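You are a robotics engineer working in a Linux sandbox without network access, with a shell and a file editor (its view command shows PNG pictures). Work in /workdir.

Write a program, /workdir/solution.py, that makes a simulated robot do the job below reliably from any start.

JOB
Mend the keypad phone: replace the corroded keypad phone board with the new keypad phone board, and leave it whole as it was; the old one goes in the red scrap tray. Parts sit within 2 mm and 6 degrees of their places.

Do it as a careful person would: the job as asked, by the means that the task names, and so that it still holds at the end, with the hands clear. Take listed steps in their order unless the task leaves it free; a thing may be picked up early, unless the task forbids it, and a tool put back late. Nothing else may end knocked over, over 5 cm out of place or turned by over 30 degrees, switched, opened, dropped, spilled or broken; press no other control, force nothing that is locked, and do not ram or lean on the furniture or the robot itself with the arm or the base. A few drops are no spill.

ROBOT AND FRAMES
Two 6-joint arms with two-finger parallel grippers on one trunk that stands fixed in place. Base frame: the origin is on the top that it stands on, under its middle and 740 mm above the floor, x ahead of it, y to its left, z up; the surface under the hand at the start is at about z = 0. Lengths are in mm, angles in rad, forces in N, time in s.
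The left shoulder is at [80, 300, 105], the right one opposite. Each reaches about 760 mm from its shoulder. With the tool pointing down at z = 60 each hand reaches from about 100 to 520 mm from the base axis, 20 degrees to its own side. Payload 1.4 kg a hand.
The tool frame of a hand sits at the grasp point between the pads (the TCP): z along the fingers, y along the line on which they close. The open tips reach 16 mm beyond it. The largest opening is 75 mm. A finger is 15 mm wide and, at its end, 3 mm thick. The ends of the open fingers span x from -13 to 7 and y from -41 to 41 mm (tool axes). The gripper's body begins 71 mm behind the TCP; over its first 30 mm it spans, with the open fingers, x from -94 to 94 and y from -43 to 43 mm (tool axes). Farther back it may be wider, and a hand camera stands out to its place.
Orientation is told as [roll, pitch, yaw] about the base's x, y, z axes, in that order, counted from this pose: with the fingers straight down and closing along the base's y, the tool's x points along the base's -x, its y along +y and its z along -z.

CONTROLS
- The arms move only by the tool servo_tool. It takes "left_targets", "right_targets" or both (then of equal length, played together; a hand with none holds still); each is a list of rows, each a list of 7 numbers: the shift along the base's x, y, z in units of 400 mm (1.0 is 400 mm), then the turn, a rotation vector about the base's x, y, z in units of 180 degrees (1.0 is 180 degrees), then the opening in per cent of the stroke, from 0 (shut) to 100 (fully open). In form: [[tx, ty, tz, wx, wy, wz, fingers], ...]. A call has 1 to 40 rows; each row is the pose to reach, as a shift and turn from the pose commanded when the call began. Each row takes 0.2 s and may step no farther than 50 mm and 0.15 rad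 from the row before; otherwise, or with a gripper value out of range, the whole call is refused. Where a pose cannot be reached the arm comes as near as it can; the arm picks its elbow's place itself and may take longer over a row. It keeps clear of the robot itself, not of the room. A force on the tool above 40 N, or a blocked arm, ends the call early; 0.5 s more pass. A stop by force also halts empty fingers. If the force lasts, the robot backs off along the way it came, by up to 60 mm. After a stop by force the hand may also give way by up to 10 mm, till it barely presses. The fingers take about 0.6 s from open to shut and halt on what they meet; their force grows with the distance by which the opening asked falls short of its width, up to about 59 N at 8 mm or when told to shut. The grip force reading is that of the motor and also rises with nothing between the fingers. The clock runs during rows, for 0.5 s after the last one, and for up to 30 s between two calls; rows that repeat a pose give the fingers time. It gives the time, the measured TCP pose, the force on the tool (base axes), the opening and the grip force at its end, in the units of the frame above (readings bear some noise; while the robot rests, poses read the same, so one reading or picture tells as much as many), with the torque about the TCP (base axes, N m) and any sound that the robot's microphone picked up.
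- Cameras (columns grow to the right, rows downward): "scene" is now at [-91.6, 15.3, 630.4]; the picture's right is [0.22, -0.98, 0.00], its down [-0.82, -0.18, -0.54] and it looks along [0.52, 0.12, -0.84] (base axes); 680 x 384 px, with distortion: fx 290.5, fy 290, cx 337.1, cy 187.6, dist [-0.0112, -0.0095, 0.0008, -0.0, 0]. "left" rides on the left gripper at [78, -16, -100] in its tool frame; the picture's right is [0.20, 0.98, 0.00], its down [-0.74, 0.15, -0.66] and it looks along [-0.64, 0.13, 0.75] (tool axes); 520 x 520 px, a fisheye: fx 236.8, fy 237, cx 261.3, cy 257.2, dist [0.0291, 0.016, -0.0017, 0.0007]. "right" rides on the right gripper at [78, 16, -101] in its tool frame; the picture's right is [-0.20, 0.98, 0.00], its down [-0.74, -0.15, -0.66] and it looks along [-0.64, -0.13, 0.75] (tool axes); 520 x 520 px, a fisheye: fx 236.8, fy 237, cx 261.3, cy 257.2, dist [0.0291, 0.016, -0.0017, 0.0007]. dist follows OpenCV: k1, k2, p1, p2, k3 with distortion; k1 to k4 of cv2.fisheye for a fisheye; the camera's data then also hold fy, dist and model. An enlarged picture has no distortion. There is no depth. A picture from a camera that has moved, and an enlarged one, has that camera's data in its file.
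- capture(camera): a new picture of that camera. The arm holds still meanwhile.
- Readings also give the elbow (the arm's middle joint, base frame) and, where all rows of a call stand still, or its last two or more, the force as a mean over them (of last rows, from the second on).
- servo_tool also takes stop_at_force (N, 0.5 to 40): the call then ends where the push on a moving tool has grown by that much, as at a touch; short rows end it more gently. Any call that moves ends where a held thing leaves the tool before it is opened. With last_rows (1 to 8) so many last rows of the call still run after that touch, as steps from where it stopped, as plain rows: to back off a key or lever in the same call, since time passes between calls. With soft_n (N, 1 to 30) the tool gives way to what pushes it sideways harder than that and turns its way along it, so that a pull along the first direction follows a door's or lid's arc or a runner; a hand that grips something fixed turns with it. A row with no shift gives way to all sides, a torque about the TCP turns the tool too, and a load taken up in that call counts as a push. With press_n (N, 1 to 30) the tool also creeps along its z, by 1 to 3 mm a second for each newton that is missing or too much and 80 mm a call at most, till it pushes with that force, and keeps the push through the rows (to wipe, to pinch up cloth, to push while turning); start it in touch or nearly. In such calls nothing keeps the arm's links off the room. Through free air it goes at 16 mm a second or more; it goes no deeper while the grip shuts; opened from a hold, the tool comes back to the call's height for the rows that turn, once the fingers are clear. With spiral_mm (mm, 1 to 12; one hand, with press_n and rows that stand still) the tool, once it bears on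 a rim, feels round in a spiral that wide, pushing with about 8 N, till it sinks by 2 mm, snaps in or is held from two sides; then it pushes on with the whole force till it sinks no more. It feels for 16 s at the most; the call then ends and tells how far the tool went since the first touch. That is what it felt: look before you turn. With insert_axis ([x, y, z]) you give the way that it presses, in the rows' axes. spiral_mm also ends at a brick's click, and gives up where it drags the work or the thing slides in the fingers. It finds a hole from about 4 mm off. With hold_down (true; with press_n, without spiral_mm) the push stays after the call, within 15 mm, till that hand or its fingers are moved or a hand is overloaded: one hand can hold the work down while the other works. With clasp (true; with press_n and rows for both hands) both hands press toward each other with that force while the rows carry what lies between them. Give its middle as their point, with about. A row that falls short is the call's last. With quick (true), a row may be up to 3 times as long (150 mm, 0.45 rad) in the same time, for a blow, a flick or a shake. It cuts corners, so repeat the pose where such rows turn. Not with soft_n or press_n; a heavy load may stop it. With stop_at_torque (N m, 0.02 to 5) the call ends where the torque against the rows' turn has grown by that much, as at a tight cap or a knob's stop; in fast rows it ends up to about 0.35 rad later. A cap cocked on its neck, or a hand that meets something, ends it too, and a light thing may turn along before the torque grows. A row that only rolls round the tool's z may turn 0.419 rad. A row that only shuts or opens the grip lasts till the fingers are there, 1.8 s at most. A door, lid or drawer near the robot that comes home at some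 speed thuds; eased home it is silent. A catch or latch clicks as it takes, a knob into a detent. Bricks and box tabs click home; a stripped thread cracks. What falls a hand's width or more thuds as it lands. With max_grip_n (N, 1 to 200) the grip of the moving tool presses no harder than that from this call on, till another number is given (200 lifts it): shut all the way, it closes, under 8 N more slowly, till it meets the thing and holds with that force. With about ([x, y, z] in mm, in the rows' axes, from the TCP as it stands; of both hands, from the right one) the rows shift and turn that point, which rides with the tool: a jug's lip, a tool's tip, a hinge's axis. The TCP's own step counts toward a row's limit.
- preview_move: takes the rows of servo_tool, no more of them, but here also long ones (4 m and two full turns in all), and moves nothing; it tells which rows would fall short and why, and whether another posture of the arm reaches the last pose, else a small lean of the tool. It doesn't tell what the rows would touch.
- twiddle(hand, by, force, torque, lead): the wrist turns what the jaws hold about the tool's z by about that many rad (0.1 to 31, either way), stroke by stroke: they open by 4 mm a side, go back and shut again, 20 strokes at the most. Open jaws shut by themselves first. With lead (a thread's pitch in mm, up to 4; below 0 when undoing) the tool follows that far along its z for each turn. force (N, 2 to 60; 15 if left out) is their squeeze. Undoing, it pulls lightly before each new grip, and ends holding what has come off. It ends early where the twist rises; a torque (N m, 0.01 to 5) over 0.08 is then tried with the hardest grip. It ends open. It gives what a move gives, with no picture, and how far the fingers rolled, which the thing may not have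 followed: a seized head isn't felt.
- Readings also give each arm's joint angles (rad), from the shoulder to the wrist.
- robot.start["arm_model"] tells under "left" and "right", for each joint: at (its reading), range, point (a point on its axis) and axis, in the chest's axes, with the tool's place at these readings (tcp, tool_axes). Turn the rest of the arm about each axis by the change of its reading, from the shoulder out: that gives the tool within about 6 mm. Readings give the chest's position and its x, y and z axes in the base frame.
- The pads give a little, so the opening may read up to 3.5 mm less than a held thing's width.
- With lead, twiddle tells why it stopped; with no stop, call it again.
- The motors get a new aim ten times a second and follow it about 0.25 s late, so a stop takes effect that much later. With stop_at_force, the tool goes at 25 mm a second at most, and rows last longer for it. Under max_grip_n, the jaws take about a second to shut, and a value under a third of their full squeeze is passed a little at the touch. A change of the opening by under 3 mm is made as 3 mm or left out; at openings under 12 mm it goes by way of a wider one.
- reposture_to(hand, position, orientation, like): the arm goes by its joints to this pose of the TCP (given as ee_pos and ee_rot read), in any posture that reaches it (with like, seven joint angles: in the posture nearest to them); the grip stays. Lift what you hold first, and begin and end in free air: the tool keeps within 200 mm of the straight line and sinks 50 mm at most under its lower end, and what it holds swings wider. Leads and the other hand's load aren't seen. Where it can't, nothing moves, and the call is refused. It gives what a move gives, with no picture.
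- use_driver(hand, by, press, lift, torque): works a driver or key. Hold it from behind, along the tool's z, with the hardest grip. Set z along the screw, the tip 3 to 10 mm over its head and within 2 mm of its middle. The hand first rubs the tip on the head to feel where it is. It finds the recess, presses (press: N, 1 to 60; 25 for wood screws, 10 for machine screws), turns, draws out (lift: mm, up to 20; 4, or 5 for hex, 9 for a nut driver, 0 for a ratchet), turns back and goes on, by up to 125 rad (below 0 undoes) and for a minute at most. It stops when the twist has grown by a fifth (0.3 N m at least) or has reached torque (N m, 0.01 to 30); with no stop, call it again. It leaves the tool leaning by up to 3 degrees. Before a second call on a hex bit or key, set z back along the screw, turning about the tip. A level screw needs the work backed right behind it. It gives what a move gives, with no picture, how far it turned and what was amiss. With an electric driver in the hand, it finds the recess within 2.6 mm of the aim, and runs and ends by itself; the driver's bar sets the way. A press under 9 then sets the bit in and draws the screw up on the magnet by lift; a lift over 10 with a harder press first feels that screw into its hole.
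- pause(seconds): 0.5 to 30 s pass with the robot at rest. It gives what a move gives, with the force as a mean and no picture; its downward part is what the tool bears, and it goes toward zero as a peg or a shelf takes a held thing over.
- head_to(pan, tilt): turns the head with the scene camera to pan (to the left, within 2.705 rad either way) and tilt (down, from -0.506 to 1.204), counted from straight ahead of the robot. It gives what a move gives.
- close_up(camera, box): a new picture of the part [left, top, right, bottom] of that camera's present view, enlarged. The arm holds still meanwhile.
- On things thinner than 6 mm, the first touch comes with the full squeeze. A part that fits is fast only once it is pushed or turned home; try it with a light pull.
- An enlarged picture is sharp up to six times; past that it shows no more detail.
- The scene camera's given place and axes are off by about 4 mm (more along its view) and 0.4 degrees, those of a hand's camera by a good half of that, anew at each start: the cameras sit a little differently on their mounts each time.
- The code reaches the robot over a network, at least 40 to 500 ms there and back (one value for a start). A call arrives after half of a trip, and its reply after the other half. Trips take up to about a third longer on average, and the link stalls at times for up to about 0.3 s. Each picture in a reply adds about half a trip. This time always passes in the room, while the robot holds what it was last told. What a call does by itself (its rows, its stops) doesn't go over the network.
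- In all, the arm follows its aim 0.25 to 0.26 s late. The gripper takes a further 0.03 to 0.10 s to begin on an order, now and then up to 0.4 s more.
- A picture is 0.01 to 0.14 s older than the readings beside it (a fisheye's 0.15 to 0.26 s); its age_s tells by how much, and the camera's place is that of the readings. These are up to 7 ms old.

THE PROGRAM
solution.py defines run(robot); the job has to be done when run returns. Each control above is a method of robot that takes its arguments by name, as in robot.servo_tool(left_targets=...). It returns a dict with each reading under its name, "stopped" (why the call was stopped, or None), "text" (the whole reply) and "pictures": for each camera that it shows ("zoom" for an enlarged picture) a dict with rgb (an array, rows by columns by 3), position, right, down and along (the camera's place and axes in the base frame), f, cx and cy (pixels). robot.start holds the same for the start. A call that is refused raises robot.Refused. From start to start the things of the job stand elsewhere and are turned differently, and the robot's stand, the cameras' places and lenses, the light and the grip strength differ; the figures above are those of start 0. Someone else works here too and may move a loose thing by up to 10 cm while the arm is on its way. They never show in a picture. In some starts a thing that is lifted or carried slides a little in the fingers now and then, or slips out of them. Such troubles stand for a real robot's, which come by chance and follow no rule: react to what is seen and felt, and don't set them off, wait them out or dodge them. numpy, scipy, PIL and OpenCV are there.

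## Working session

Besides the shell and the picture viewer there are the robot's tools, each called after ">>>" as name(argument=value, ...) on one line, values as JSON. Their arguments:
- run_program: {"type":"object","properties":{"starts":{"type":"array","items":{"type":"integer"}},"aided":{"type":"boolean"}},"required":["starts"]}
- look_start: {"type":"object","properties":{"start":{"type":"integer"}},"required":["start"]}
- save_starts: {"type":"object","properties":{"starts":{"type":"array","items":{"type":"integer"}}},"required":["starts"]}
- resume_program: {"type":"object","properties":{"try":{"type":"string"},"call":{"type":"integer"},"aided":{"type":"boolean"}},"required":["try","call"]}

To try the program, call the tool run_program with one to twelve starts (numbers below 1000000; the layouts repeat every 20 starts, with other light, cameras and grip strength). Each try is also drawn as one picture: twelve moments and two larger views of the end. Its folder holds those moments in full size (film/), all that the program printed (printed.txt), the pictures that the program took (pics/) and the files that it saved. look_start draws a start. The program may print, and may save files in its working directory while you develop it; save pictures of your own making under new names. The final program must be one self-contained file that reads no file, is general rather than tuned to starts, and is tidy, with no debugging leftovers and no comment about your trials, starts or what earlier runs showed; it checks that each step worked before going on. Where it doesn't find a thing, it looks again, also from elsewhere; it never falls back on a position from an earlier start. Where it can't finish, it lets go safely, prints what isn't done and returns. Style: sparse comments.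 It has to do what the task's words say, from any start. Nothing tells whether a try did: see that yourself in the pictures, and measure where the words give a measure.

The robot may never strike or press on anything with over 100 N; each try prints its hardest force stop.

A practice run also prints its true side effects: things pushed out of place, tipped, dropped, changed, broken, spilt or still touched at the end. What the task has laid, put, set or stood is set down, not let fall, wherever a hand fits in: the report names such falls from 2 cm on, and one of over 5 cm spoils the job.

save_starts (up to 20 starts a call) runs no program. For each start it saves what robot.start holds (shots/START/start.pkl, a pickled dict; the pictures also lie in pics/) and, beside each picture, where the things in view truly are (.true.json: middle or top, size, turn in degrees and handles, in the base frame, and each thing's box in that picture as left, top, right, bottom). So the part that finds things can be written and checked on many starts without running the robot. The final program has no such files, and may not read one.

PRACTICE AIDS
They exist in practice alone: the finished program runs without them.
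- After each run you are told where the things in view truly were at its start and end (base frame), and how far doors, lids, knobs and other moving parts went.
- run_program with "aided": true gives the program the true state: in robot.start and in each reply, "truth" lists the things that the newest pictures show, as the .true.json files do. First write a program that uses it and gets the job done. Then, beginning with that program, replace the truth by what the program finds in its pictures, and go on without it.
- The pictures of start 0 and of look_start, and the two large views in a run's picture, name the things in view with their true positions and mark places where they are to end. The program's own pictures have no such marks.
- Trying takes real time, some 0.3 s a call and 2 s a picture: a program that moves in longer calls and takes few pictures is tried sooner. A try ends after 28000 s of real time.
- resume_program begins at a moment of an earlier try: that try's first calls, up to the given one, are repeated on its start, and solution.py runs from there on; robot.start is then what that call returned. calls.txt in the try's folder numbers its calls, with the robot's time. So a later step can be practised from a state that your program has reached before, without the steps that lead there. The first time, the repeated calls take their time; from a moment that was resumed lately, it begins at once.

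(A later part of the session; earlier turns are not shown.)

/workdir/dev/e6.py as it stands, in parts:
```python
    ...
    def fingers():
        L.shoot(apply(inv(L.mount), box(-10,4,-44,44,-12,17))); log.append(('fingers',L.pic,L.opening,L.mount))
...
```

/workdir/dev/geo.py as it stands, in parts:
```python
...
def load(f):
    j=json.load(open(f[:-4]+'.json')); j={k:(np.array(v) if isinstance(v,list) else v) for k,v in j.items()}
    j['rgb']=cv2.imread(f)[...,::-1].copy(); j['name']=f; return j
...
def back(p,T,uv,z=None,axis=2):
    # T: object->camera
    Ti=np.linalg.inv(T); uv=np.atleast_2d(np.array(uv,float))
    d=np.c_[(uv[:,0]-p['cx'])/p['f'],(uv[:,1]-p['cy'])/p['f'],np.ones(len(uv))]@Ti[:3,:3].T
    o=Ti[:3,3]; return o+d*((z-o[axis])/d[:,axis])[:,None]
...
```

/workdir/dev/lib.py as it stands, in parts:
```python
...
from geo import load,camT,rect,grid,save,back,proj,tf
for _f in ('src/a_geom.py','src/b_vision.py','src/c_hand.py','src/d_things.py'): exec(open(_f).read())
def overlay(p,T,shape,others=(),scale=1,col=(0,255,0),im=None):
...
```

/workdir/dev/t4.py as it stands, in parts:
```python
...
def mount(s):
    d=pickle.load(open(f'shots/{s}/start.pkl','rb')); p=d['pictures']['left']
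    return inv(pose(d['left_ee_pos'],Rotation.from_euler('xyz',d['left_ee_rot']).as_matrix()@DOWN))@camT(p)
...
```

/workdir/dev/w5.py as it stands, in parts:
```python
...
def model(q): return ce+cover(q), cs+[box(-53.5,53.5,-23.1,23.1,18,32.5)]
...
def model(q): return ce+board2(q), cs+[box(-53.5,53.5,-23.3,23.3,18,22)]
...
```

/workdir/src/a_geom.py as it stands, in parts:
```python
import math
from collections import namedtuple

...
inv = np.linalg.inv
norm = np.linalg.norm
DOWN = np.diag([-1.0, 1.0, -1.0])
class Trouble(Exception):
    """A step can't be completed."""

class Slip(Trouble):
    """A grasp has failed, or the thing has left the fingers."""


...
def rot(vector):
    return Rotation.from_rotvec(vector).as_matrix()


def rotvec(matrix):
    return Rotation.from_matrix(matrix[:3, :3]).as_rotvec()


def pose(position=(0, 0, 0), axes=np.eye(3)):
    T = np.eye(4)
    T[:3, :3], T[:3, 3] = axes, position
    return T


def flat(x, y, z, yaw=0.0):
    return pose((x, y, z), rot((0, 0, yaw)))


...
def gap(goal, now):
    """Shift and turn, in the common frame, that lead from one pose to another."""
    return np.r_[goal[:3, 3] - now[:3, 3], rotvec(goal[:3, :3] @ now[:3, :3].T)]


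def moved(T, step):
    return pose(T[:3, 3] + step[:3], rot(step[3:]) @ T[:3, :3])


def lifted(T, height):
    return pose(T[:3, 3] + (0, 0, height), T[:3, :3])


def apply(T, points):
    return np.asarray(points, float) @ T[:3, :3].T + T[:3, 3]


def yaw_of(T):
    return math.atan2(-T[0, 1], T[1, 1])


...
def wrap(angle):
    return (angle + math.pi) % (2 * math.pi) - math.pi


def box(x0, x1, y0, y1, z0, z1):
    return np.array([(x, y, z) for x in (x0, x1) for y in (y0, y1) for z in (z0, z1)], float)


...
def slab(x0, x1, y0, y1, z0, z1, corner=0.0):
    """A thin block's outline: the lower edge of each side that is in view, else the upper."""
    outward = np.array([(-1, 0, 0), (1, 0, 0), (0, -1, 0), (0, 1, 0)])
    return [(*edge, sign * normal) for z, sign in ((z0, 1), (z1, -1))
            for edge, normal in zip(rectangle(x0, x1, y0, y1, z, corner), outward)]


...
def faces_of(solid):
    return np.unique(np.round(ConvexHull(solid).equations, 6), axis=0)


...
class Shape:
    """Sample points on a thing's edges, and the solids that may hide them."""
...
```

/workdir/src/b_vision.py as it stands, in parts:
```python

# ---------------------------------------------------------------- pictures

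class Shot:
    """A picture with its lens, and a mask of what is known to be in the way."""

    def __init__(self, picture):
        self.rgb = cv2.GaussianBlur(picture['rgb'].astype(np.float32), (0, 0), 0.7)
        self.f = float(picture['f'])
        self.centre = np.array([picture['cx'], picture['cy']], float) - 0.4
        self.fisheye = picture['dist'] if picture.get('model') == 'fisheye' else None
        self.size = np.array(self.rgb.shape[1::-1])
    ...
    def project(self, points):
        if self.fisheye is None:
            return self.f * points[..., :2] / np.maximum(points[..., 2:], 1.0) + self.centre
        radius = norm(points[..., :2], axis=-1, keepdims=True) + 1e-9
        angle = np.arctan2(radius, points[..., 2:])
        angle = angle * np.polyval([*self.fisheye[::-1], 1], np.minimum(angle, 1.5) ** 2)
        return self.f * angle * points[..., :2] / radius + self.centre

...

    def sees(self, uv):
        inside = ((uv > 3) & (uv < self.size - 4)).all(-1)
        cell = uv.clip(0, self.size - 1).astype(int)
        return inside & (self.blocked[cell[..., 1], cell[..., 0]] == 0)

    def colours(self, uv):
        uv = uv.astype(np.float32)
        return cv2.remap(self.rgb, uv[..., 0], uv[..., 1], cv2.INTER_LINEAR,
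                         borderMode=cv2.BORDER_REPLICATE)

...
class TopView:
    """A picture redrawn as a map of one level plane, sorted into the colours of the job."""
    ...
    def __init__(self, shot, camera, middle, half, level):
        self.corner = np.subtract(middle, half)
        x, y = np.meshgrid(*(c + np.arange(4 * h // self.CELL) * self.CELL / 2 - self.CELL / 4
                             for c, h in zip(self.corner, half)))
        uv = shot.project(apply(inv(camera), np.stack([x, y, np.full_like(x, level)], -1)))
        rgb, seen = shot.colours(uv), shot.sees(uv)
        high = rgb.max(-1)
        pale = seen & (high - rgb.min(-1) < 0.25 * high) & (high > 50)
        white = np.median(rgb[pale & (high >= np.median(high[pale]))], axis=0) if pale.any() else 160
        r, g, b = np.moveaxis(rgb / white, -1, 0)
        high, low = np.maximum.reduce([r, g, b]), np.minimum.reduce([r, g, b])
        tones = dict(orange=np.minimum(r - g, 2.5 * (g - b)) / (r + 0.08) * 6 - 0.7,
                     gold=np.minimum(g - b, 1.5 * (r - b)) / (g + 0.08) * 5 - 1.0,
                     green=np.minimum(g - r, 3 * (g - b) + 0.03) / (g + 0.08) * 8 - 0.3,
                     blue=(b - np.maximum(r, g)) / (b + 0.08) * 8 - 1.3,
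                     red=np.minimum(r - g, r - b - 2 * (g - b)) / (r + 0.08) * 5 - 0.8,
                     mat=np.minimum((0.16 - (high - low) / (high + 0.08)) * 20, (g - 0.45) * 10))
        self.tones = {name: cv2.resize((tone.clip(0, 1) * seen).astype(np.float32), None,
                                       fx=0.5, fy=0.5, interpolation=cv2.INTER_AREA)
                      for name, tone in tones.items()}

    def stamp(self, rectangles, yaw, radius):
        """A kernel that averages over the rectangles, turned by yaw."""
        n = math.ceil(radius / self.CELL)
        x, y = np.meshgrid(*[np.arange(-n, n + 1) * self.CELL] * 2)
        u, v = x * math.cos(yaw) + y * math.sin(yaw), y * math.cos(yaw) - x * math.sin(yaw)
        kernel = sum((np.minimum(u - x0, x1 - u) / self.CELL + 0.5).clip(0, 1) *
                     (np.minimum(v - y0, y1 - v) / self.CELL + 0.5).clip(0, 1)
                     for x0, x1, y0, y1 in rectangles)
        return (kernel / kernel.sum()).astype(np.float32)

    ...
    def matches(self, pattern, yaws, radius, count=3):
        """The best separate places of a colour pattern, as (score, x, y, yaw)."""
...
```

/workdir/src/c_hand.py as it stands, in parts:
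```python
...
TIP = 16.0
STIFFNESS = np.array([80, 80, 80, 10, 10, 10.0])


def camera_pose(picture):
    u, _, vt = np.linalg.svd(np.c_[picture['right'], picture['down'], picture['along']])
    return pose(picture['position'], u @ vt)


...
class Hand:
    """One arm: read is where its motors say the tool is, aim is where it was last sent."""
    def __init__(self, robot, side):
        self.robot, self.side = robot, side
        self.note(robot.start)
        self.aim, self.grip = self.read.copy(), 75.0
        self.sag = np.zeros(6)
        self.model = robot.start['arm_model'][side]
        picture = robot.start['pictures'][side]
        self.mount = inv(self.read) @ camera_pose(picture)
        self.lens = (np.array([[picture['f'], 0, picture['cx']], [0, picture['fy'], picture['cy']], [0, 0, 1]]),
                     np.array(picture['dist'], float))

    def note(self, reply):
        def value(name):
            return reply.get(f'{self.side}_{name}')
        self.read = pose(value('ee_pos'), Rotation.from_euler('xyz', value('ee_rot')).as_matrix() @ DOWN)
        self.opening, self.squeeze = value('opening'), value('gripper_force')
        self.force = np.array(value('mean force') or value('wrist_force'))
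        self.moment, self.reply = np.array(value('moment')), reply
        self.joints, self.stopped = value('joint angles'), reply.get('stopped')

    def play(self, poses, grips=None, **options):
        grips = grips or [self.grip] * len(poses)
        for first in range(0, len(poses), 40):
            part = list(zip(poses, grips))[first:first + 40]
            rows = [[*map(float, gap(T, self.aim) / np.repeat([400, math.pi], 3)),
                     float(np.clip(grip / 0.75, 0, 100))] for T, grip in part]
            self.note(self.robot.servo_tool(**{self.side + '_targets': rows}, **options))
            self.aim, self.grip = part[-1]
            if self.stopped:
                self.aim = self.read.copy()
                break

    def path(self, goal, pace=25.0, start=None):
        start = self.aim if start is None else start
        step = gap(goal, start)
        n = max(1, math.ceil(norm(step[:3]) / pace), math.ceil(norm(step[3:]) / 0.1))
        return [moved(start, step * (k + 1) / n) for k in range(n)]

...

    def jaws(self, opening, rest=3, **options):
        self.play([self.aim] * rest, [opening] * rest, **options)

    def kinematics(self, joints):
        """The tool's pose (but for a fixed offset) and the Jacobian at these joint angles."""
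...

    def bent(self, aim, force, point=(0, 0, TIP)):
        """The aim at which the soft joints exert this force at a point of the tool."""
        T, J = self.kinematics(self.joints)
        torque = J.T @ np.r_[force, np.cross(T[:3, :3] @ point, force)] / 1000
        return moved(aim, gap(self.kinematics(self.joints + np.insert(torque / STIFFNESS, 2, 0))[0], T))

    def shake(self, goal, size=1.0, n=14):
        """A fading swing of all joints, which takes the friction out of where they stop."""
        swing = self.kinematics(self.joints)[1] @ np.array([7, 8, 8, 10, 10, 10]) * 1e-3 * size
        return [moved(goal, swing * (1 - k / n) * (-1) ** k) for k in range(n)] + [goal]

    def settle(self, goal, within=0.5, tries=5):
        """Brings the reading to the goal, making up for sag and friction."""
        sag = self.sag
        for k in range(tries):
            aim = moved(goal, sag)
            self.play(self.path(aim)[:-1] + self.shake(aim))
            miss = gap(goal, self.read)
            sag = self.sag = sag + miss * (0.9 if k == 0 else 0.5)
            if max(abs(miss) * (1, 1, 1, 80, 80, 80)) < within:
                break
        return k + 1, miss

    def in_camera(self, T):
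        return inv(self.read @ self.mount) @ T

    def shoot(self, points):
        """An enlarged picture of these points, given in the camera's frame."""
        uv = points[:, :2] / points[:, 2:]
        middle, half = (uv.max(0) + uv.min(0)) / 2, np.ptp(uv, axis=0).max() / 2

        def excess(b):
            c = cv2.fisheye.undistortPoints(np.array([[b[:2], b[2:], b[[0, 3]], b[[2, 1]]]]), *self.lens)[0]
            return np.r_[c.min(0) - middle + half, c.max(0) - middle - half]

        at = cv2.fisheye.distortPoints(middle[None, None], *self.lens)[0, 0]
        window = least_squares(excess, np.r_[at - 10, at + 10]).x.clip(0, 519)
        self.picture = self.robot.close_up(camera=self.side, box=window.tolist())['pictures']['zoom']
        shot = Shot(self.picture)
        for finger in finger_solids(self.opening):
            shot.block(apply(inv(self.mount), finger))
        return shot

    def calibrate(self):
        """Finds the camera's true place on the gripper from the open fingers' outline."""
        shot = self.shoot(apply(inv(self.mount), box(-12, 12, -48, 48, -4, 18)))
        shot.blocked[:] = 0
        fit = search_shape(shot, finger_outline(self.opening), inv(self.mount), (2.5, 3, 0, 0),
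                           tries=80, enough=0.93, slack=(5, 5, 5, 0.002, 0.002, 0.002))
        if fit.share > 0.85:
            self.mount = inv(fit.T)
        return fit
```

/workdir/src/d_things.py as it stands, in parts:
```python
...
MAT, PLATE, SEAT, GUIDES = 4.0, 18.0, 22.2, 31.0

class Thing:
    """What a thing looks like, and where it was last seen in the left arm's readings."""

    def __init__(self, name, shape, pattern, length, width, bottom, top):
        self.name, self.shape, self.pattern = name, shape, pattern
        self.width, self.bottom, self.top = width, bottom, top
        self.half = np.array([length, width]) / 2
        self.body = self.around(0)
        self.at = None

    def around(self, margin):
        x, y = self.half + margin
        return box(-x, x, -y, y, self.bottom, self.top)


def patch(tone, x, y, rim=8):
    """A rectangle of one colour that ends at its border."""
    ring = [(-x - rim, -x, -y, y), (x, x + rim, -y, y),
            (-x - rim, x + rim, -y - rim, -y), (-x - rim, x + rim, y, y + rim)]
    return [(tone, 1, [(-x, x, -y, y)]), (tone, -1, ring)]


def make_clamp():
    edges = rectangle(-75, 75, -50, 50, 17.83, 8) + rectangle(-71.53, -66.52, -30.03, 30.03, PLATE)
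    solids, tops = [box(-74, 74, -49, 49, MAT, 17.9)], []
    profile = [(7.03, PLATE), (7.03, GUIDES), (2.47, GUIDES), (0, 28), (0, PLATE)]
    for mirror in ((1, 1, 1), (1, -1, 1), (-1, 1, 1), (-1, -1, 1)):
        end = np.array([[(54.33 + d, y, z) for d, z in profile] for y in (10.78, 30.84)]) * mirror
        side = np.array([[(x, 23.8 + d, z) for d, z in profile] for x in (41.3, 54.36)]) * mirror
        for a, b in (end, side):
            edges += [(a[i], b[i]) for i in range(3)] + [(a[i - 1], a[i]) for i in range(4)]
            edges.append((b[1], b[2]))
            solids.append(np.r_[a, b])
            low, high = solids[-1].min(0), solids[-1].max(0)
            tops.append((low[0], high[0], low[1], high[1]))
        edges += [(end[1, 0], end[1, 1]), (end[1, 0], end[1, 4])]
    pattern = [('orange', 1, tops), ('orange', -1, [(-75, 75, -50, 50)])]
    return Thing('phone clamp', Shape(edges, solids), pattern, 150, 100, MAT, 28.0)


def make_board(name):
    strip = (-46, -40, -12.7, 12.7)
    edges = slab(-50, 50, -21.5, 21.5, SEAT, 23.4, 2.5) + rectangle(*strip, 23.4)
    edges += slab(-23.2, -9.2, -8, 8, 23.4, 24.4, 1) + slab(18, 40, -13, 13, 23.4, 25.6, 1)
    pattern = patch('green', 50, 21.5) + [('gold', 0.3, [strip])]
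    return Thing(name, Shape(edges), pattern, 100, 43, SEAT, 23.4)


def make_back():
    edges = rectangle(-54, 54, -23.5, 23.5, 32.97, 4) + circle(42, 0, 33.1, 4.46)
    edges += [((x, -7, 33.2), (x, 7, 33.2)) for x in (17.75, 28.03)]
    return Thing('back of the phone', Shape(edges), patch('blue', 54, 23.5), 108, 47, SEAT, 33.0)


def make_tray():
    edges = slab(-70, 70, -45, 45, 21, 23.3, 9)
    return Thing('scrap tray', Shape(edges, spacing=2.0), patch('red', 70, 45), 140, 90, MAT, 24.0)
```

View /workdir/pics/m.png

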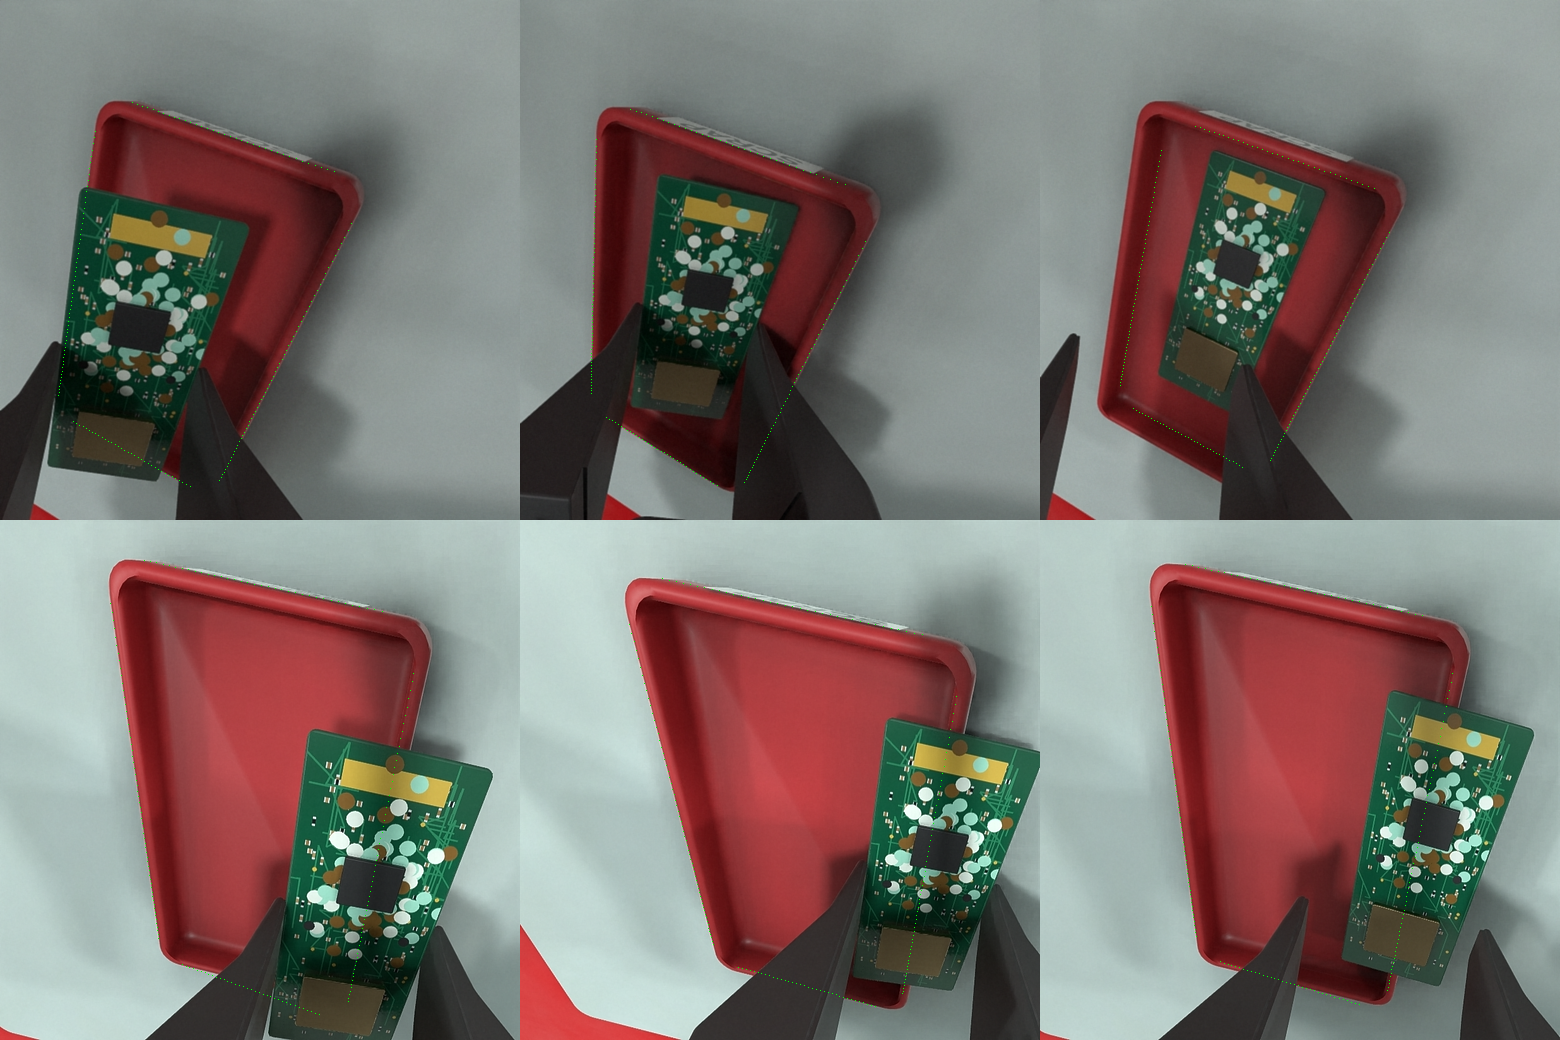

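```bash
cd /workdir; python3 - <<'E'
s=open('src/b_vision.py').read()
a=s.index("        rgb, seen = shot.colours(uv), shot.sees(uv)\n"); b=s.index("    def stamp")
s=s[:a]+'''        self.tones = {name: cv2.resize(tone, None, fx=0.5, fy=0.5, interpolation=cv2.INTER_AREA)
                      for name, tone in tones_of(shot.colours(uv), shot.sees(uv)).items()}

'''+s[b:]
s=s.replace('''class Shot:''','''def tones_of(rgb, seen):
    """How much each pixel has of each colour of the job, with the pale mat taken as grey."""
    high = rgb.max(-1)
    pale = seen & (high - rgb.min(-1) < 0.25 * high) & (high > 50)
    grey = np.median(rgb[pale & (high >= np.median(high[pale]))], axis=0) if pale.any() else 160
    r, g, b = np.moveaxis(rgb / grey, -1, 0)
    high, low = np.maximum.reduce([r, g, b]), np.minimum.reduce([r, g, b])
    tones = dict(orange=np.minimum(r - g, 2.5 * (g - b)) / (r + 0.08) * 6 - 0.7,
                 gold=np.minimum(g - b, 1.5 * (r - b)) / (g + 0.08) * 5 - 1.0,
                 green=np.minimum(g - r, 3 * (g - b) + 0.03) / (g + 0.08) * 8 - 0.3,
                 blue=(b - np.maximum(r, g)) / (b + 0.08) * 8 - 1.3,
                 red=np.minimum(r - g, r - b - 2 * (g - b)) / (r + 0.08) * 5 - 0.8,
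                 mat=np.minimum(3.2 - 20 * (high - low) / (high + 0.08), 10 * g - 4.5))
    return {name: (tone.clip(0, 1) * seen).astype(np.float32) for name, tone in tones.items()}


class Shot:''',1)
s=s.replace('''    def sees(self, uv):''','''    def reduced(self, tone):
        """The same view with only one colour left, so that only its outline makes edges."""
        shot = copy.copy(self)
        layer = cv2.GaussianBlur(tones_of(self.rgb, np.ones(self.blocked.shape, bool))[tone], (0, 0), 0.7)
        shot.rgb = np.dstack([60 * layer] * 3)
        return shot

    def sees(self, uv):''',1)
open('src/b_vision.py','w').write(s)
s=open('src/a_geom.py').read()
s=s.replace("import math\n","import copy\nimport math\n",1)
s=s.replace('''class Slip(Trouble):
    """A grasp has failed, or the thing has left the fingers."""
''','''class Setback(Trouble):
    """A thing has slipped or moved, or a move went wrong; the step can be tried again."""
''')
open('src/a_geom.py','w').write(s)

s=open('src/c_hand.py').read()
s=s.replace('''        self.robot, self.side = robot, side
''','''        self.robot, self.side = robot, side
        self.heard, self.seen = '', {}
''')
s=s.replace('''        self.moment, self.reply = np.array(value('moment')), reply
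        self.joints, self.stopped = value('joint angles'), reply.get('stopped')
''','''        self.joints = np.array(value('joint angles'))
        self.heard += str(reply.get('heard', ''))
        self.stopped = reply.get('stopped') or 'out of reach' in reply.get('text', '')
''')
s=s.replace('''    def jaws(self''','''    def travel(self, goal, level):
        """Goes to the goal with the fingertips no lower than level on the way."""
        up, over = (lifted(T, max(0, level - apply(T, (0, 0, TIP))[2])) for T in (self.aim, goal))
        self.play(self.path(up, 12) + self.path(over, start=up) + self.path(goal, 12, over) + [goal])

    def jaws(self''')
s=s.replace('''    def bent(self''','''    def reaches(self, goal, margin=0.04):
        joints = self.joints.copy()
        for _ in range(25):
            T, J = self.kinematics(joints)
            miss = gap(goal, T)
            if max(abs(miss) * EVEN) < 0.2:
                low, high = np.transpose(self.model['range'])
                return np.minimum(joints - low, high - joints)[high > low].min() > margin
            step = np.linalg.lstsq(J, miss, rcond=None)[0]
            joints += np.insert(step * min(1, 0.3 / abs(step).max()), 2, 0)
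        return False

    def leaning(self, goal, axis=None):
        """The goal, with the tool leaned outward about its tips as far as the reach needs."""
        tips = apply(goal, (0, 0, TIP))
        outward = np.cross(tips - self.model['point'][0], (0, 0, 1))
        axis = outward / norm(outward) if axis is None else axis * np.sign(axis @ outward)
        for angle in np.radians(np.arange(0, 50, 2)):
            T = pose(tips, rot(axis * angle) @ goal[:3, :3]) @ pose((0, 0, -TIP))
            if self.reaches(T):
                return T
        raise Trouble(f'the {self.side} arm cannot reach {tips.round()}')

    def bent(self''')
s=s.replace("STIFFNESS = np.array([80, 80, 80, 10, 10, 10.0])\n","STIFFNESS = np.array([80, 80, 80, 10, 10, 10.0])\nEVEN = np.array([1, 1, 1, 80, 80, 80])\n")
s=s.replace('''            if max(abs(miss) * (1, 1, 1, 80, 80, 80)) < within:
                break
        return k + 1, miss
''','''            if self.stopped or max(abs(miss) * EVEN) < within:
                break
''')
s=s.replace('''        self.picture = self.robot.close_up(camera=self.side, box=window.tolist())['pictures']['zoom']
        shot = Shot(self.picture)
''','''        shot = Shot(self.robot.close_up(camera=self.side, box=window.tolist())['pictures']['zoom'])
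''')
s=s.replace('''        if fit.share > 0.85:
            self.mount = inv(fit.T)
        return fit
''','''        if fit.share > 0.85:
            self.mount = inv(fit.T)
        return fit.share > 0.85
''')
open('src/c_hand.py','w').write(s)

s=open('src/d_things.py').read()
a=s.index('class Thing:'); b=s.index('def patch')
s=s[:a]+'''class Thing:
    """Edges and colour pattern of a thing, and the box that it fills."""

    def __init__(self, name, shape, pattern, size, bottom, top, outline=None):
        self.name, self.shape, self.pattern, self.outline = name, shape, pattern, outline
        self.half, self.bottom, self.top = np.array(size) / 2, bottom, top

    def body(self, margin=0.0):
        x, y = self.half + margin
        return box(-x, x, -y, y, self.bottom, self.top)


class Part(Thing):
    """A thing that is gripped across its width, with the fingertips at height bite."""

    def __init__(self, name, shape, pattern, size, top, bite, force):
        super().__init__(name, shape, pattern, size, SEAT, top)
        self.width, self.bite, self.force = size[1], bite, force


'''+s[b:]
s=s.replace('''def patch(tone, x, y, rim=8):
    """A rectangle of one colour that ends at its border."""
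    ring = [(-x - rim, -x, -y, y), (x, x + rim, -y, y),
            (-x - rim, x + rim, -y - rim, -y), (-x - rim, x + rim, y, y + rim)]
    return [(tone, 1, [(-x, x, -y, y)]), (tone, -1, ring)]
''','''def ring(x, y, rim=8):
    return [(-x - rim, -x, -y, y), (x, x + rim, -y, y),
            (-x - rim, x + rim, -y - rim, -y), (-x - rim, x + rim, y, y + rim)]


def patch(tone, x, y):
    """A rectangle of one colour that ends at its border."""
    return [(tone, 1, [(-x, x, -y, y)]), (tone, -1, ring(x, y))]
''')
s=s.replace("pattern = [('orange', 1, tops), ('orange', -1, [(-75, 75, -50, 50)])]","pattern = [('orange', 1.5, tops), ('orange', -1.5, [(-75, 75, -50, 50)])]")
s=s.replace("pattern, 150, 100, MAT, 28.0)","pattern, (150, 100), MAT, 28.0)")
s=s.replace("return Thing(name, Shape(edges), pattern, 100, 43, SEAT, 23.4)","return Part(name, Shape(edges), pattern, (100, 43), 23.4, bite=SEAT - 1.6, force=25)")
s=s.replace("    return Thing('back of the phone', Shape(edges), patch('blue', 54, 23.5), 108, 47, SEAT, 33.0)","    return Part('back of the phone', Shape(edges), patch('blue', 54, 23.5), (108, 47), 33.0,\n                bite=SEAT + 1.8, force=55)")
s=s.replace('''    edges = slab(-70, 70, -45, 45, 21, 23.3, 9)
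    return Thing('scrap tray', Shape(edges, spacing=2.0), patch('red', 70, 45), 140, 90, MAT, 24.0)''','''    shape = Shape(slab(-70, 70, -45, 45, 21, 23.3, 9), spacing=2.0)
    return Thing('scrap tray', shape, patch('red', 70, 45), (140, 90), MAT, 24.0, outline='red')''')
open('src/d_things.py','w').write(s)
E
cat > src/e_job.py <<'E'


# ---------------------------------------------------------------- the job

BENCH_MIDDLE, BENCH_HALF = (330, 100), (220, 460)
PARK = {'left': pose((380, 330, 110), DOWN), 'right': pose((300, -400, 150), DOWN)}


def tool(x, z):
    """The tool upright over a part's axis, with its fingertips at height z."""
    return pose((x, 0, z + TIP), DOWN)


def levelled(T):
    return flat(*T[:3, 3], yaw_of(T))


def offset(T):
    """How far a pose is from the origin: sideways, upward, and in degrees."""
    middle = apply(T, (0, 0, SEAT))
    return norm(middle[:2]), middle[2] - SEAT, math.degrees(norm(rotvec(T)))


class Repair:
    def __init__(self, robot):
        self.robot = robot
        self.left, self.right = Hand(robot, 'left'), Hand(robot, 'right')
        self.clamp, self.back, self.tray = make_clamp(), make_back(), make_tray()
        self.old, self.new = make_board('corroded board'), make_board('new board')
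        self.mapped, self.shift = {}, np.zeros(3)
        self.held, self.in_hand = None, None
        self.stack = self.back.top

    # ---- finding things

    def overview(self):
        picture = self.robot.capture(camera='scene')['pictures']['scene']
        low, high = np.subtract(BENCH_MIDDLE, BENCH_HALF), np.add(BENCH_MIDDLE, BENCH_HALF)
        shot, camera = Shot(picture), camera_pose(picture)
        uv = shot.project(apply(inv(camera), box(low[0], high[0], low[1], high[1], 0, 30)))
        window = np.r_[uv.min(0).clip(0, None), np.minimum(uv.max(0), shot.size - 1)]
        picture = self.robot.close_up(camera='scene', box=window.tolist())['pictures']['zoom']
        return Shot(picture), camera_pose(picture)

    def sight(self, thing, shot, camera, middle, half, z):
        """A thing's level pose by its colours, or None."""
        yaws = np.radians(np.arange(-180, 180, 5) if isinstance(thing, Part) else np.arange(-90, 90, 5))
        view = TopView(shot, camera, middle, half, z + thing.top)
        twin = {self.old: self.new, self.new: self.old}.get(thing)
        for score, x, y, yaw in view.matches(thing.pattern, yaws, norm(thing.half) + 12):
            if twin in self.left.seen and norm(self.left.seen[twin][:2, 3] - (x, y)) < 35:
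                continue
            return flat(x, y, z, yaw) if score > 0.3 else None

    def survey(self, *things):
        """Looks for things with the head's camera, and returns those that it doesn't find."""
        shot, camera = self.overview()
        missing = []
        for thing in things:
            z = MAT + 5 - thing.bottom if isinstance(thing, Part) else 0.0
            T = self.sight(thing, shot, camera, BENCH_MIDDLE, BENCH_HALF, z)
            if T is None:
                missing.append(thing)
            else:
                self.mapped[thing], self.left.seen[thing] = T, pose(self.shift) @ T
        return missing

    def glance(self, hand, thing, around):
        """Looks for a thing in the hand camera's wide view, around a pose."""
        shot = Shot(self.robot.capture(camera=hand.side)['pictures'][hand.side])
        T = self.sight(thing, shot, hand.read @ hand.mount, around[:2, 3], (180, 180), around[2, 3])
        if T is not None:
            hand.seen[thing] = T
        return T is not None

    def measure(self, hand, *things, rough=False):
        """Fits things in one enlarged picture, from where they were last seen."""
        held = self.held if hand is self.left else None
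        if held:
            self.check_grip()
            hand.seen[held] = hand.read @ self.in_hand
        shot = hand.shoot(np.vstack([apply(hand.in_camera(hand.seen[thing]), thing.body(14 if rough else 3))
                                     for thing in things]))
        for thing in sorted(things, key=lambda thing: thing is not held):
            T, in_front = hand.seen[thing], []
            if thing is self.clamp:
                in_front.append(box(-53.8, 53.8, -23.3, 23.3, PLATE, self.stack))
            if held and thing is not held:
                in_front.append(apply(inv(T) @ hand.seen[held], held.body(1.5)))
            view = shot.reduced(thing.outline) if thing.outline else shot
            plans = [(T, (1.2, 2, 0.02, 0.015), 25), (T, (4, 8, 0.08, 0.06), 150)]
            if rough and thing is not held:
                plans = plans[1:] + [(T @ flat(0, 0, 0, math.pi), *plans[1][1:])] * isinstance(thing, Part)
            fits = []
            for start, doubt, tries in plans:
                fits.append(search_shape(view, thing.shape, hand.in_camera(start), doubt, tries,
                                         others=[faces_of(solid) for solid in in_front]))
                if not rough and fits[-1].share > 0.8:
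                    break
            fit = max(fits, key=lambda fit: fit.count)
            if fit.share < (0.75 if isinstance(thing, Part) else 0.6) or fit.count < 60:
                raise Setback(f'the {thing.name} is not where it was')
            hand.seen[thing] = hand.read @ hand.mount @ fit.T
            if thing is held:
                self.in_hand = hand.mount @ fit.T

    def floor(self):
        """The table's height in the left arm's readings."""
        return self.left.seen[self.clamp][2, 3] if self.clamp in self.left.seen else 0.0

    def move_to(self, goal):
        """Takes the left hand across the bench; what it holds stays low."""
        self.left.travel(goal, self.floor() + (GUIDES + 14 if self.held else 65))
        self.check_grip()

    def hover(self, T, shift=(0, 0, 0)):
        height = self.floor() + (GUIDES + 16 if self.held else 68)
        yaw = float(np.clip(wrap(yaw_of(T)), -1.0, 1.0))
        self.move_to(self.left.leaning(flat(*T[:2, 3], height, yaw) @ flat(*shift[:2], 0, shift[2]) @ tool(0, 0)))

    def search(self, thing):
        """Looks all over the bench: from the head with the arm aside, then with the hand's camera."""
        if not self.survey(thing):
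            return
        if not self.held:
            self.move_to(PARK['left'])
            if not self.survey(thing):
                return
        for y in (420, 240, 60, -100):
            T = flat(320, y, self.floor() + MAT - thing.bottom)
            self.hover(T)
            if self.glance(self.left, thing, T):
                return
        raise Trouble(f'the {thing.name} is nowhere to be seen')

    def find(self, thing):
        """Brings the left hand over a thing, wherever it has got to, and measures it."""
        hand = self.left
        shifts = [(0, 0, 0), (0, 0, 0), (15, 20, 0.3), (15, -20, -0.3), (-20, 0, 0)]
        for attempt, shift in enumerate(2 * shifts):
            if thing not in hand.seen or attempt == len(shifts):
                self.search(thing)
            before = hand.seen[thing]
            self.hover(before, shift)
            if not self.glance(hand, thing, before):
                del hand.seen[thing]
            elif norm(hand.seen[thing][:2, 3] - before[:2, 3]) < 35:
                try:
                    return self.measure(hand, thing, rough=True)
                except Setback:
                    self.check_grip()
        raise Trouble(f'the {thing.name} cannot be made out')

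    def free_spot(self):
        """A clear place on the mat for the back, near the clamp."""
        view = TopView(*self.overview(), BENCH_MIDDLE, BENCH_HALF, MAT)
        free = cv2.medianBlur((view.tones['mat'] > 0.5).astype(np.uint8), 5)
        for thing, T in self.left.seen.items():
            if thing in (self.clamp, self.tray, self.new):
                corners = (apply(T, thing.body())[:, :2] - self.shift[:2] - view.corner) / view.CELL
                cv2.fillConvexPoly(free, cv2.convexHull(corners.astype(np.int32)), 0)
        room = cv2.distanceTransform(np.pad(free, 1), cv2.DIST_L2, 5)[1:-1, 1:-1] * view.CELL
        clamp, options = self.left.seen[self.clamp], []
        for yaw in (-0.6, -0.3, 0.0, 0.3, 0.6):
            cover = view.stamp([(-54, 54, -24, 24), (-30, 15, -40, 40)], yaw, 70) > 0
            clearance = cv2.erode(room, cover.astype(np.uint8))
            for j, i in np.argwhere(clearance[::4, ::4] > 10) * 4:
                place = view.corner + view.CELL * np.array([i, j]) + self.shift[:2]
                cost = norm(place - clamp[:2, 3]) - 10 * min(clearance[j, i], 32) + 30 * abs(yaw)
                options.append((cost, *place, yaw))
        for _, x, y, yaw in sorted(options):
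            T = pose((x, y, self.floor()), clamp[:3, :3] @ rot((0, 0, yaw - yaw_of(clamp))))
            if norm(T[:2, 3] - self.left.model['point'][0][:2]) > 200 and self.left.reaches(T @ tool(0, 70), 0.1):
                return lifted(T, MAT - SEAT)
        raise Trouble('there is no room on the mat')

    # ---- handling parts

    def check_grip(self):
        if self.held and abs(self.left.opening - self.held.width + 0.5) > 4:
            part, self.held = self.held, None
            self.left.seen[part] = lifted(levelled(self.left.read @ self.in_hand), 0)
            self.left.seen[part][2, 3] = self.floor() + MAT + 6 - SEAT
            raise Setback(f'the {part.name} slipped out of the fingers')

    def grasp(self, part, x=0.0, *nearby):
        hand = self.left
        hand.grip = part.width + 9
        for z, within in ((part.top + 14, 1.5), (part.top + 4, 0.8), *[(part.bite, 0.5)] * 3):
            hand.settle(hand.seen[part] @ tool(x, z), within)
            self.measure(hand, part, *nearby)
            miss = gap(hand.seen[part] @ tool(x, part.bite), hand.read)
            if abs(miss[2]) < 0.6 and max(abs(miss) * EVEN) < 1.5:
                break
        hand.jaws(0, rest=8, max_grip_n=part.force)
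        self.held, self.in_hand = part, inv(hand.read) @ hand.seen[part]
        self.check_grip()

    def raise_by(self, height, pace=3):
        self.left.go(lifted(self.left.aim, height), pace)
        self.check_grip()

    def release(self, room=9):
        part, self.held = self.held, None
        self.left.seen[part] = self.left.read @ self.in_hand
        self.left.jaws(part.width + room, rest=5)
        self.raise_by(28, pace=5)

    def set_down(self, goal, room=9):
        """Lowers the held part toward a pose of the tool until it bears, and lets it go."""
        hand = self.left
        hand.settle(lifted(goal, 14), 2.0)
        lag = hand.read[2, 3] - hand.aim[2, 3]
        for _ in range(10):
            self.raise_by(-4, pace=2)
            if hand.read[2, 3] - hand.aim[2, 3] > lag + 5:
                break
        self.release(room)

    def place_of(self, part):
        """A part's pose relative to its place in the clamp, as last seen."""
        return inv(self.left.seen[self.clamp]) @ self.left.seen[part]

    def is_home(self, part):
        aside, above, degrees = offset(self.place_of(part))
        return aside < 1.0 and abs(above) < 0.9 and degrees < 1.2

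    def line_up(self, height, within):
        """Holds the part straight over its place in the clamp."""
        hand = self.left
        for _ in range(5):
            hand.settle(hand.seen[self.clamp] @ flat(0, 0, height) @ inv(self.in_hand), within)
            self.measure(hand, self.clamp, self.held)
            aside, above, degrees = offset(flat(0, 0, -height) @ self.place_of(self.held))
            if max(aside, abs(above) / 2, degrees) < within:
                return

    def sink(self, depth):
        """Goes down with a slight wiggle, so that chamfers and pins can guide the part."""
        hand = self.left
        hand.play([moved(hand.aim, np.r_[0.6 * (-1) ** k, 0.6 * (-1) ** (k // 2), -k, 0, 0, 0])
                   for k in range(1, round(depth) + 1)])
        self.check_grip()

    def press(self, force):
        hand, touch = self.left, self.left.aim
        hand.play([hand.bent(touch, (0, 0, -f)) for f in np.linspace(4, force, 8)])
        if not hand.stopped:
            hand.play(hand.path(touch, 10) + hand.shake(touch, 0.7, 8))

    def put_back_on(self):
        """Sets what the left hand holds by the cover into the clamp, and snaps it home."""
        self.line_up(19, 1.5)
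        self.line_up(12.5, 0.6)
        self.sink(14)
        self.left.heard = ''
        self.press(28)
        self.stack = self.back.top
        self.release()

    # ---- opening the phone

    def brace_pose(self, y, z):
        """The right tool slanting in from the side, with its tips at (y, z) beside the notch."""
        clamp = self.right.seen[self.clamp]
        tips = apply(clamp, (4, y, z))
        away = tips - self.right.model['point'][0]
        swivel = 0.3 * wrap(math.atan2(away[1], away[0]) - math.pi / 2 - yaw_of(clamp))
        axes = clamp[:3, :3] @ rot((0, 0, swivel)) @ rot((math.pi / 4, 0, 0)) @ DOWN
        return pose(tips, axes) @ pose((0, 0, -TIP))

    def brace(self):
        """Sets the right fingertips on the clamp's plate, in the notch of the front shell."""
        hand = self.right
        hand.seen[self.clamp] = levelled(self.left.seen[self.clamp])
        hand.seen[self.clamp][2, 3] = 0
        hand.grip = 75
        hand.travel(self.brace_pose(-50, 85), 90)
        if not self.glance(hand, self.clamp, hand.seen[self.clamp]):
            raise Setback('the right hand does not see the clamp')
        hand.go(self.brace_pose(-50, 70))
        self.measure(hand, self.clamp, rough=True)
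        hand.grip = 0
        for y, z, within in ((-42, 45, 2.0), (-35, 26, 1.0), (-30, 21, 0.8)):
            hand.settle(self.brace_pose(y, z), within)
            self.measure(hand, self.clamp)
        touch = moved(hand.aim, gap(self.brace_pose(-23.5, 18.5), hand.read))
        hand.play(hand.path(touch, 2) + hand.shake(touch, 0.5, 8))
        return touch

    def bear_on(self, touch, inward, down):
        axes = self.right.seen[self.clamp][:3, :3]
        self.right.go(self.right.bent(touch, axes @ (0, inward, -down)), pace=3)

    def unbrace(self):
        hand = self.right
        if self.clamp in hand.seen:
            if norm(hand.aim[:3, 3] - hand.seen[self.clamp][:3, 3]) < 70:
                hand.go(self.brace_pose(-45, 34), pace=4)
            hand.travel(PARK['right'], 80)

    def pull_back_off(self, touch):
        """Pulls on the frame, with the shell held down, until something lets go."""
        hand, start, level = self.left, self.left.aim, self.left.read[2, 3]
        self.bear_on(touch, 7, 9)
        hand.heard = ''
        for height in range(9, 58, 3):
            if height in (27, 39):
                self.bear_on(touch, 8, 6 + height / 4)
            hand.go(lifted(start, height))
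            self.check_grip()
            if 'pop' in hand.heard or hand.stopped or hand.read[2, 3] > level + 8:
                break
        if 'pop' not in hand.heard:
            hand.go(start, pace=4)
            raise Setback('the frame does not let go')

    def board_shows(self):
        """Whether the old board lies open in the clamp, judged past the end of the held back."""
        hand = self.left
        self.stack = self.old.top
        self.measure(hand, self.clamp, self.back)
        hand.go(hand.seen[self.clamp] @ flat(0, 0, 20) @ inv(self.in_hand), pace=5)
        hand.go(hand.seen[self.clamp] @ flat(22, 0, 20) @ inv(self.in_hand), pace=8)
        self.measure(hand, self.clamp, self.back)
        T = hand.in_camera(hand.seen[self.clamp])
        view = TopView(hand.shoot(apply(T, box(-75, 10, -50, 50, PLATE, GUIDES))), inv(T), (-38, 0), (36, 48), self.old.top)
        return view.tones['green'][14:34, 12:24].mean() + view.tones['gold'][14:34, 12:24].mean() > 0.3

    def open_phone(self):
        self.find(self.clamp)
        shift = self.left.seen[self.clamp][:3, 3] - self.mapped.get(self.clamp, pose())[:3, 3]
        if norm(shift) < 30:
            self.shift = shift
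        self.move_to(lifted(self.left.aim, 0) @ pose((0, 70, 0)))
        touch = self.brace()
        self.find(self.clamp)
        self.left.seen[self.back] = self.left.seen[self.clamp]
        self.grasp(self.back, -17, self.clamp)
        self.pull_back_off(touch)
        self.unbrace()
        if not self.board_shows():
            self.put_back_on()
            raise Setback('the frame stayed on the shell')

    def lay_back_aside(self):
        spot = self.free_spot()
        self.move_to(lifted(spot @ inv(self.in_hand), 30))
        self.measure(self.left, self.back)
        self.set_down(spot @ inv(self.in_hand))
        self.measure(self.left, self.back)

    # ---- the boards

    def scrap_old_board(self):
        hand, board = self.left, self.old
        if board not in hand.seen:
            hand.seen[board] = hand.seen[self.clamp]
        self.find(board)
        self.grasp(board)
        self.raise_by(14)
        self.measure(hand, board)
        self.find(self.tray)
        for height in (22, 0):
            tray = hand.seen[self.tray]
            goal = hand.leaning(tray @ flat(0, 0, 10 - SEAT + 24) @ inv(self.in_hand), tray[:3, 0])
            if height:
                hand.settle(goal, 2.0)
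                self.measure(hand, self.tray, board)
        lean = math.acos(min(1, (goal @ self.in_hand)[:3, 2] @ tray[:3, 2]))
        self.set_down(lifted(goal, -24 + 21.5 * math.sin(lean)), room=7)
        hand.seen[board] = hand.seen[self.tray] @ flat(0, 0, 8 - SEAT)
        self.measure(hand, self.tray, board)
        corners = apply(inv(hand.seen[self.tray]) @ hand.seen[board], board.body())
        if (abs(corners[:, :2]) > self.tray.half).any() or corners[:, 2].mean() > 18:
            raise Setback('the corroded board is not inside the tray')

    def fit_new_board(self):
        hand, board = self.left, self.new
        self.find(board)
        self.grasp(board)
        self.raise_by(14)
        self.measure(hand, board)
        self.find(self.clamp)
        self.line_up(14, 1.2)
        self.line_up(5, 0.4)
        self.sink(9)
        self.measure(hand, self.clamp, board)
        self.release()
        self.measure(hand, self.clamp, board)
        if not self.is_home(board):
            raise Setback('the new board is not on its pins')

    def close_phone(self):
        hand = self.left
        self.find(self.back)
        self.grasp(self.back)
        self.raise_by(14)
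        self.measure(hand, self.back)
        self.find(self.clamp)
        self.put_back_on()
        self.measure(hand, self.clamp, self.back)
        if not self.is_home(self.back) or 'snap' not in hand.heard:
            raise Setback('the back has not snapped home')

    # ---- the whole

    def recover(self):
        """Gets both hands empty and clear after a setback."""
        self.unbrace()
        if self.held:
            self.set_down(lifted(self.left.read, -14))
        self.left.jaws(max(self.left.opening, 56))
        self.left.go(lifted(self.left.aim, max(0, self.floor() + 70 - self.left.aim[2, 3])), pace=6)

    def attempt(self, step, tries):
        for left in reversed(range(tries)):
            try:
                return step()
            except Setback as setback:
                print(f'{setback}' + ('; trying again' if left else ''))
                self.recover()
                if not left:
                    raise

    def run(self):
        self.left.calibrate()
        self.right.calibrate()
        self.survey(self.clamp, self.new, self.tray)
        self.attempt(self.open_phone, 6)
        self.attempt(self.lay_back_aside, 1)
        self.attempt(self.scrap_old_board, 3)
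        self.attempt(self.fit_new_board, 3)
        self.attempt(self.close_phone, 3)
        self.move_to(PARK['left'])


def run(robot):
    Repair(robot).run()
E
cat > dev/hook.py <<'E'


np.set_printoptions(precision=2, suppress=True, linewidth=200)
import pickle, traceback
LOG=[]; OUT=open('trace.txt','w'); STATE=dict(n=0,t=0,truth={})
def T_(*a): print(f"[{STATE['n']} {STATE['t']:.0f}s]",*a,file=OUT,flush=True)
def deg(T): return np.r_[apply(T,(0,0,SEAT))-(0,0,SEAT),np.degrees(rotvec(T))]
class Spy:
    def __init__(s,r): s.r=r; s.start=r.start; s.Refused=r.Refused
    def __getattr__(s,name):
        f=getattr(s.r,name)
        def g(**k):
            r=f(**k); STATE['n']+=1; STATE['t']=r.get('time_s',STATE['t'])
            if r.get('stopped'): T_('STOPPED',r['stopped']); print('STOP',STATE['n'],r['stopped'][:90])
            if r.get('heard'): T_('HEARD',r['heard'])
            for key in r:
                if 'out of reach' in key: T_('REACH',r[key]); print('REACH',STATE['n'],r[key][:90])
            for p in r.get('pictures',{}).values(): STATE['pic']=p
            for x in r.get('truth',[]):
                if 'centre' in x:
                    v=(*x['centre'],x['yaw'],x['tilt'])
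                    if x['name'] in STATE['truth'] and name!='servo_tool' and np.abs(np.subtract(v,STATE['truth'][x['name']])).max()>2.5: T_('   truth',x['name'],v)
                    if x['name'] not in STATE['truth'] or np.abs(np.subtract(v,STATE['truth'][x['name']])).max()>2.5: STATE['truth'][x['name']]=v
            return r
        return g
def wrapm(cls,name,after=None,enter=False):
    f=getattr(cls,name)
    def g(s,*a,**k):
        names=[getattr(x,'name',getattr(x,'side',x if np.isscalar(x) else '')) for x in a]
        if enter: T_('>',name,*names)
        try: r=f(s,*a,**k)
        except Trouble as e:
            T_('!',name,*names,e); raise
        if after: after(s,r,*a,**k)
        return r
    setattr(cls,name,g)
_search=search_shape; FITS=[]
def search_shape(shot,shape,T,doubt,*a,**k):
    f=_search(shot,shape,T,doubt,*a,**k); FITS.append(f'{f.share:.2f}/{f.count}')
    LOG.append(dict(n=STATE['n'],pic=STATE['pic'],T0=T,T=f.T,share=f.share,size=len(shape.points),others=k.get('others',()),blocked=np.packbits(shot.blocked))); return f
def m_after(s,r,hand,*things,**k):
    t=things[0]; rel=inv(hand.seen[t])@hand.read
    x=f" rel {deg(inv(hand.seen[t])@hand.seen[things[1]])}" if len(things)>1 else ''
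    h=f" inhand {deg(tool(0,s.held.bite)@s.in_hand)}" if s.held in things else ''
    T_('  m',hand.side[0],[t.name[:5] for t in things],*FITS,'tip',apply(rel,(0,0,16)),np.degrees(rotvec(rel[:3,:3]@DOWN)).round(1),x,h,'f',hand.force.round(1),'op',hand.opening); FITS.clear()
wrapm(Repair,'measure',m_after)
wrapm(Repair,'glance',lambda s,r,hand,t,a:T_('  glance',hand.side,t.name,r,hand.seen[t][:3,3] if r else '',round(math.degrees(yaw_of(hand.seen[t]))) if r else '',STATE.get('sc')))
wrapm(Repair,'survey',lambda s,r,*t:T_('survey',[(x.name,s.mapped[x][:2,3],round(math.degrees(yaw_of(s.mapped[x])))) for x in t if x in s.mapped],'missing',[x.name for x in r]))
wrapm(TopView,'matches',lambda s,r,*a:STATE.update(sc=[round(x[0],2) for x in r]))
wrapm(Hand,'calibrate',lambda s,r:(T_('calib',s.side,r,*FITS,s.mount[:3,3]),FITS.clear()))
wrapm(Repair,'bear_on',lambda s,r,*a:T_('  bear',a[1:],apply(inv(s.right.seen[s.clamp])@s.right.read,(0,0,16)),s.right.seen[s.clamp][:3,:3].T@s.right.force))
wrapm(Repair,'board_shows',lambda s,r:T_('shows',r))
wrapm(Repair,'free_spot',lambda s,r:T_('spot',r[:3,3],math.degrees(yaw_of(r))))
wrapm(Repair,'press',lambda s,r,f:T_('pressed',s.left.heard))
wrapm(Repair,'raise_by',lambda s,r,*a,**k:T_('  raise',a,(s.left.aim-s.left.read)[:3,3],s.left.force))
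for _n in ('open_phone','lay_back_aside','scrap_old_board','fit_new_board','close_phone','find','grasp','line_up','set_down','release','brace','pull_back_off','put_back_on','recover','search'): wrapm(Repair,_n,enter=True)
_go=Hand.go
def go(s,goal,*a,**k):
    _go(s,goal,*a,**k)
    if s.side=='left' and traceback.extract_stack()[-2].name=='pull_back_off': T_('  pull',round(s.aim[2,3]-s.read[2,3],1),round(s.read[2,3],1),s.force.round(1)); STATE['pull']=STATE.get('pull',[])[-1:]+[round(-float(s.force[2]),1)]
Hand.go=go
wrapm(Repair,'pull_back_off',lambda s,r,*a:print('pull',STATE['pull'][0],end='; '))
_run=run
def run(robot):
    try: _run(Spy(robot))
    except Exception: traceback.print_exc(file=OUT); print('CRASH',traceback.format_exc()[-400:])
    finally: OUT.close(); pickle.dump(LOG,open('log.pkl','wb'))
E
cat > dev/mk.sh <<'E'
cat src/a_geom.py src/b_vision.py src/c_hand.py src/d_things.py src/e_job.py > solution.py
for f in "$@"; do cat dev/$f.py >> solution.py; done
python3 -m py_compile solution.py
E
sh dev/mk.sh hook; python3 - <<'E'
exec(open('dev/lib.py').read())
st=pickle.load(open('shots/0/start.pkl','rb'))
class R: start=st
h=Hand(R,'left'); print(h.model['point'][0],h.reaches(pose((330,-50,80),DOWN)),h.reaches(pose((330,0,80),DOWN)))
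print(np.degrees(rotvec(h.leaning(pose((338,-159,60),DOWN),np.array([1.,0,0]))[:3,:3]@DOWN)),np.degrees(rotvec(h.leaning(pose((338,-159,60),DOWN))[:3,:3]@DOWN)))
E
```

```text
[60.0, 300.0, -40.9] False True
[-18.   0.   0.] [-11.97  -7.25   0.  ]
```

```bash
cd /workdir; python3 - <<'E'
s=open('src/e_job.py').read()
s=s.replace("self.move_to(lifted(self.left.aim, 0) @ pose((0, 70, 0)))","self.move_to(pose((-20, 80, 0)) @ self.left.aim)")
open('src/e_job.py','w').write(s)
E
sh dev/mk.sh hook
```

```text
(no output)
```

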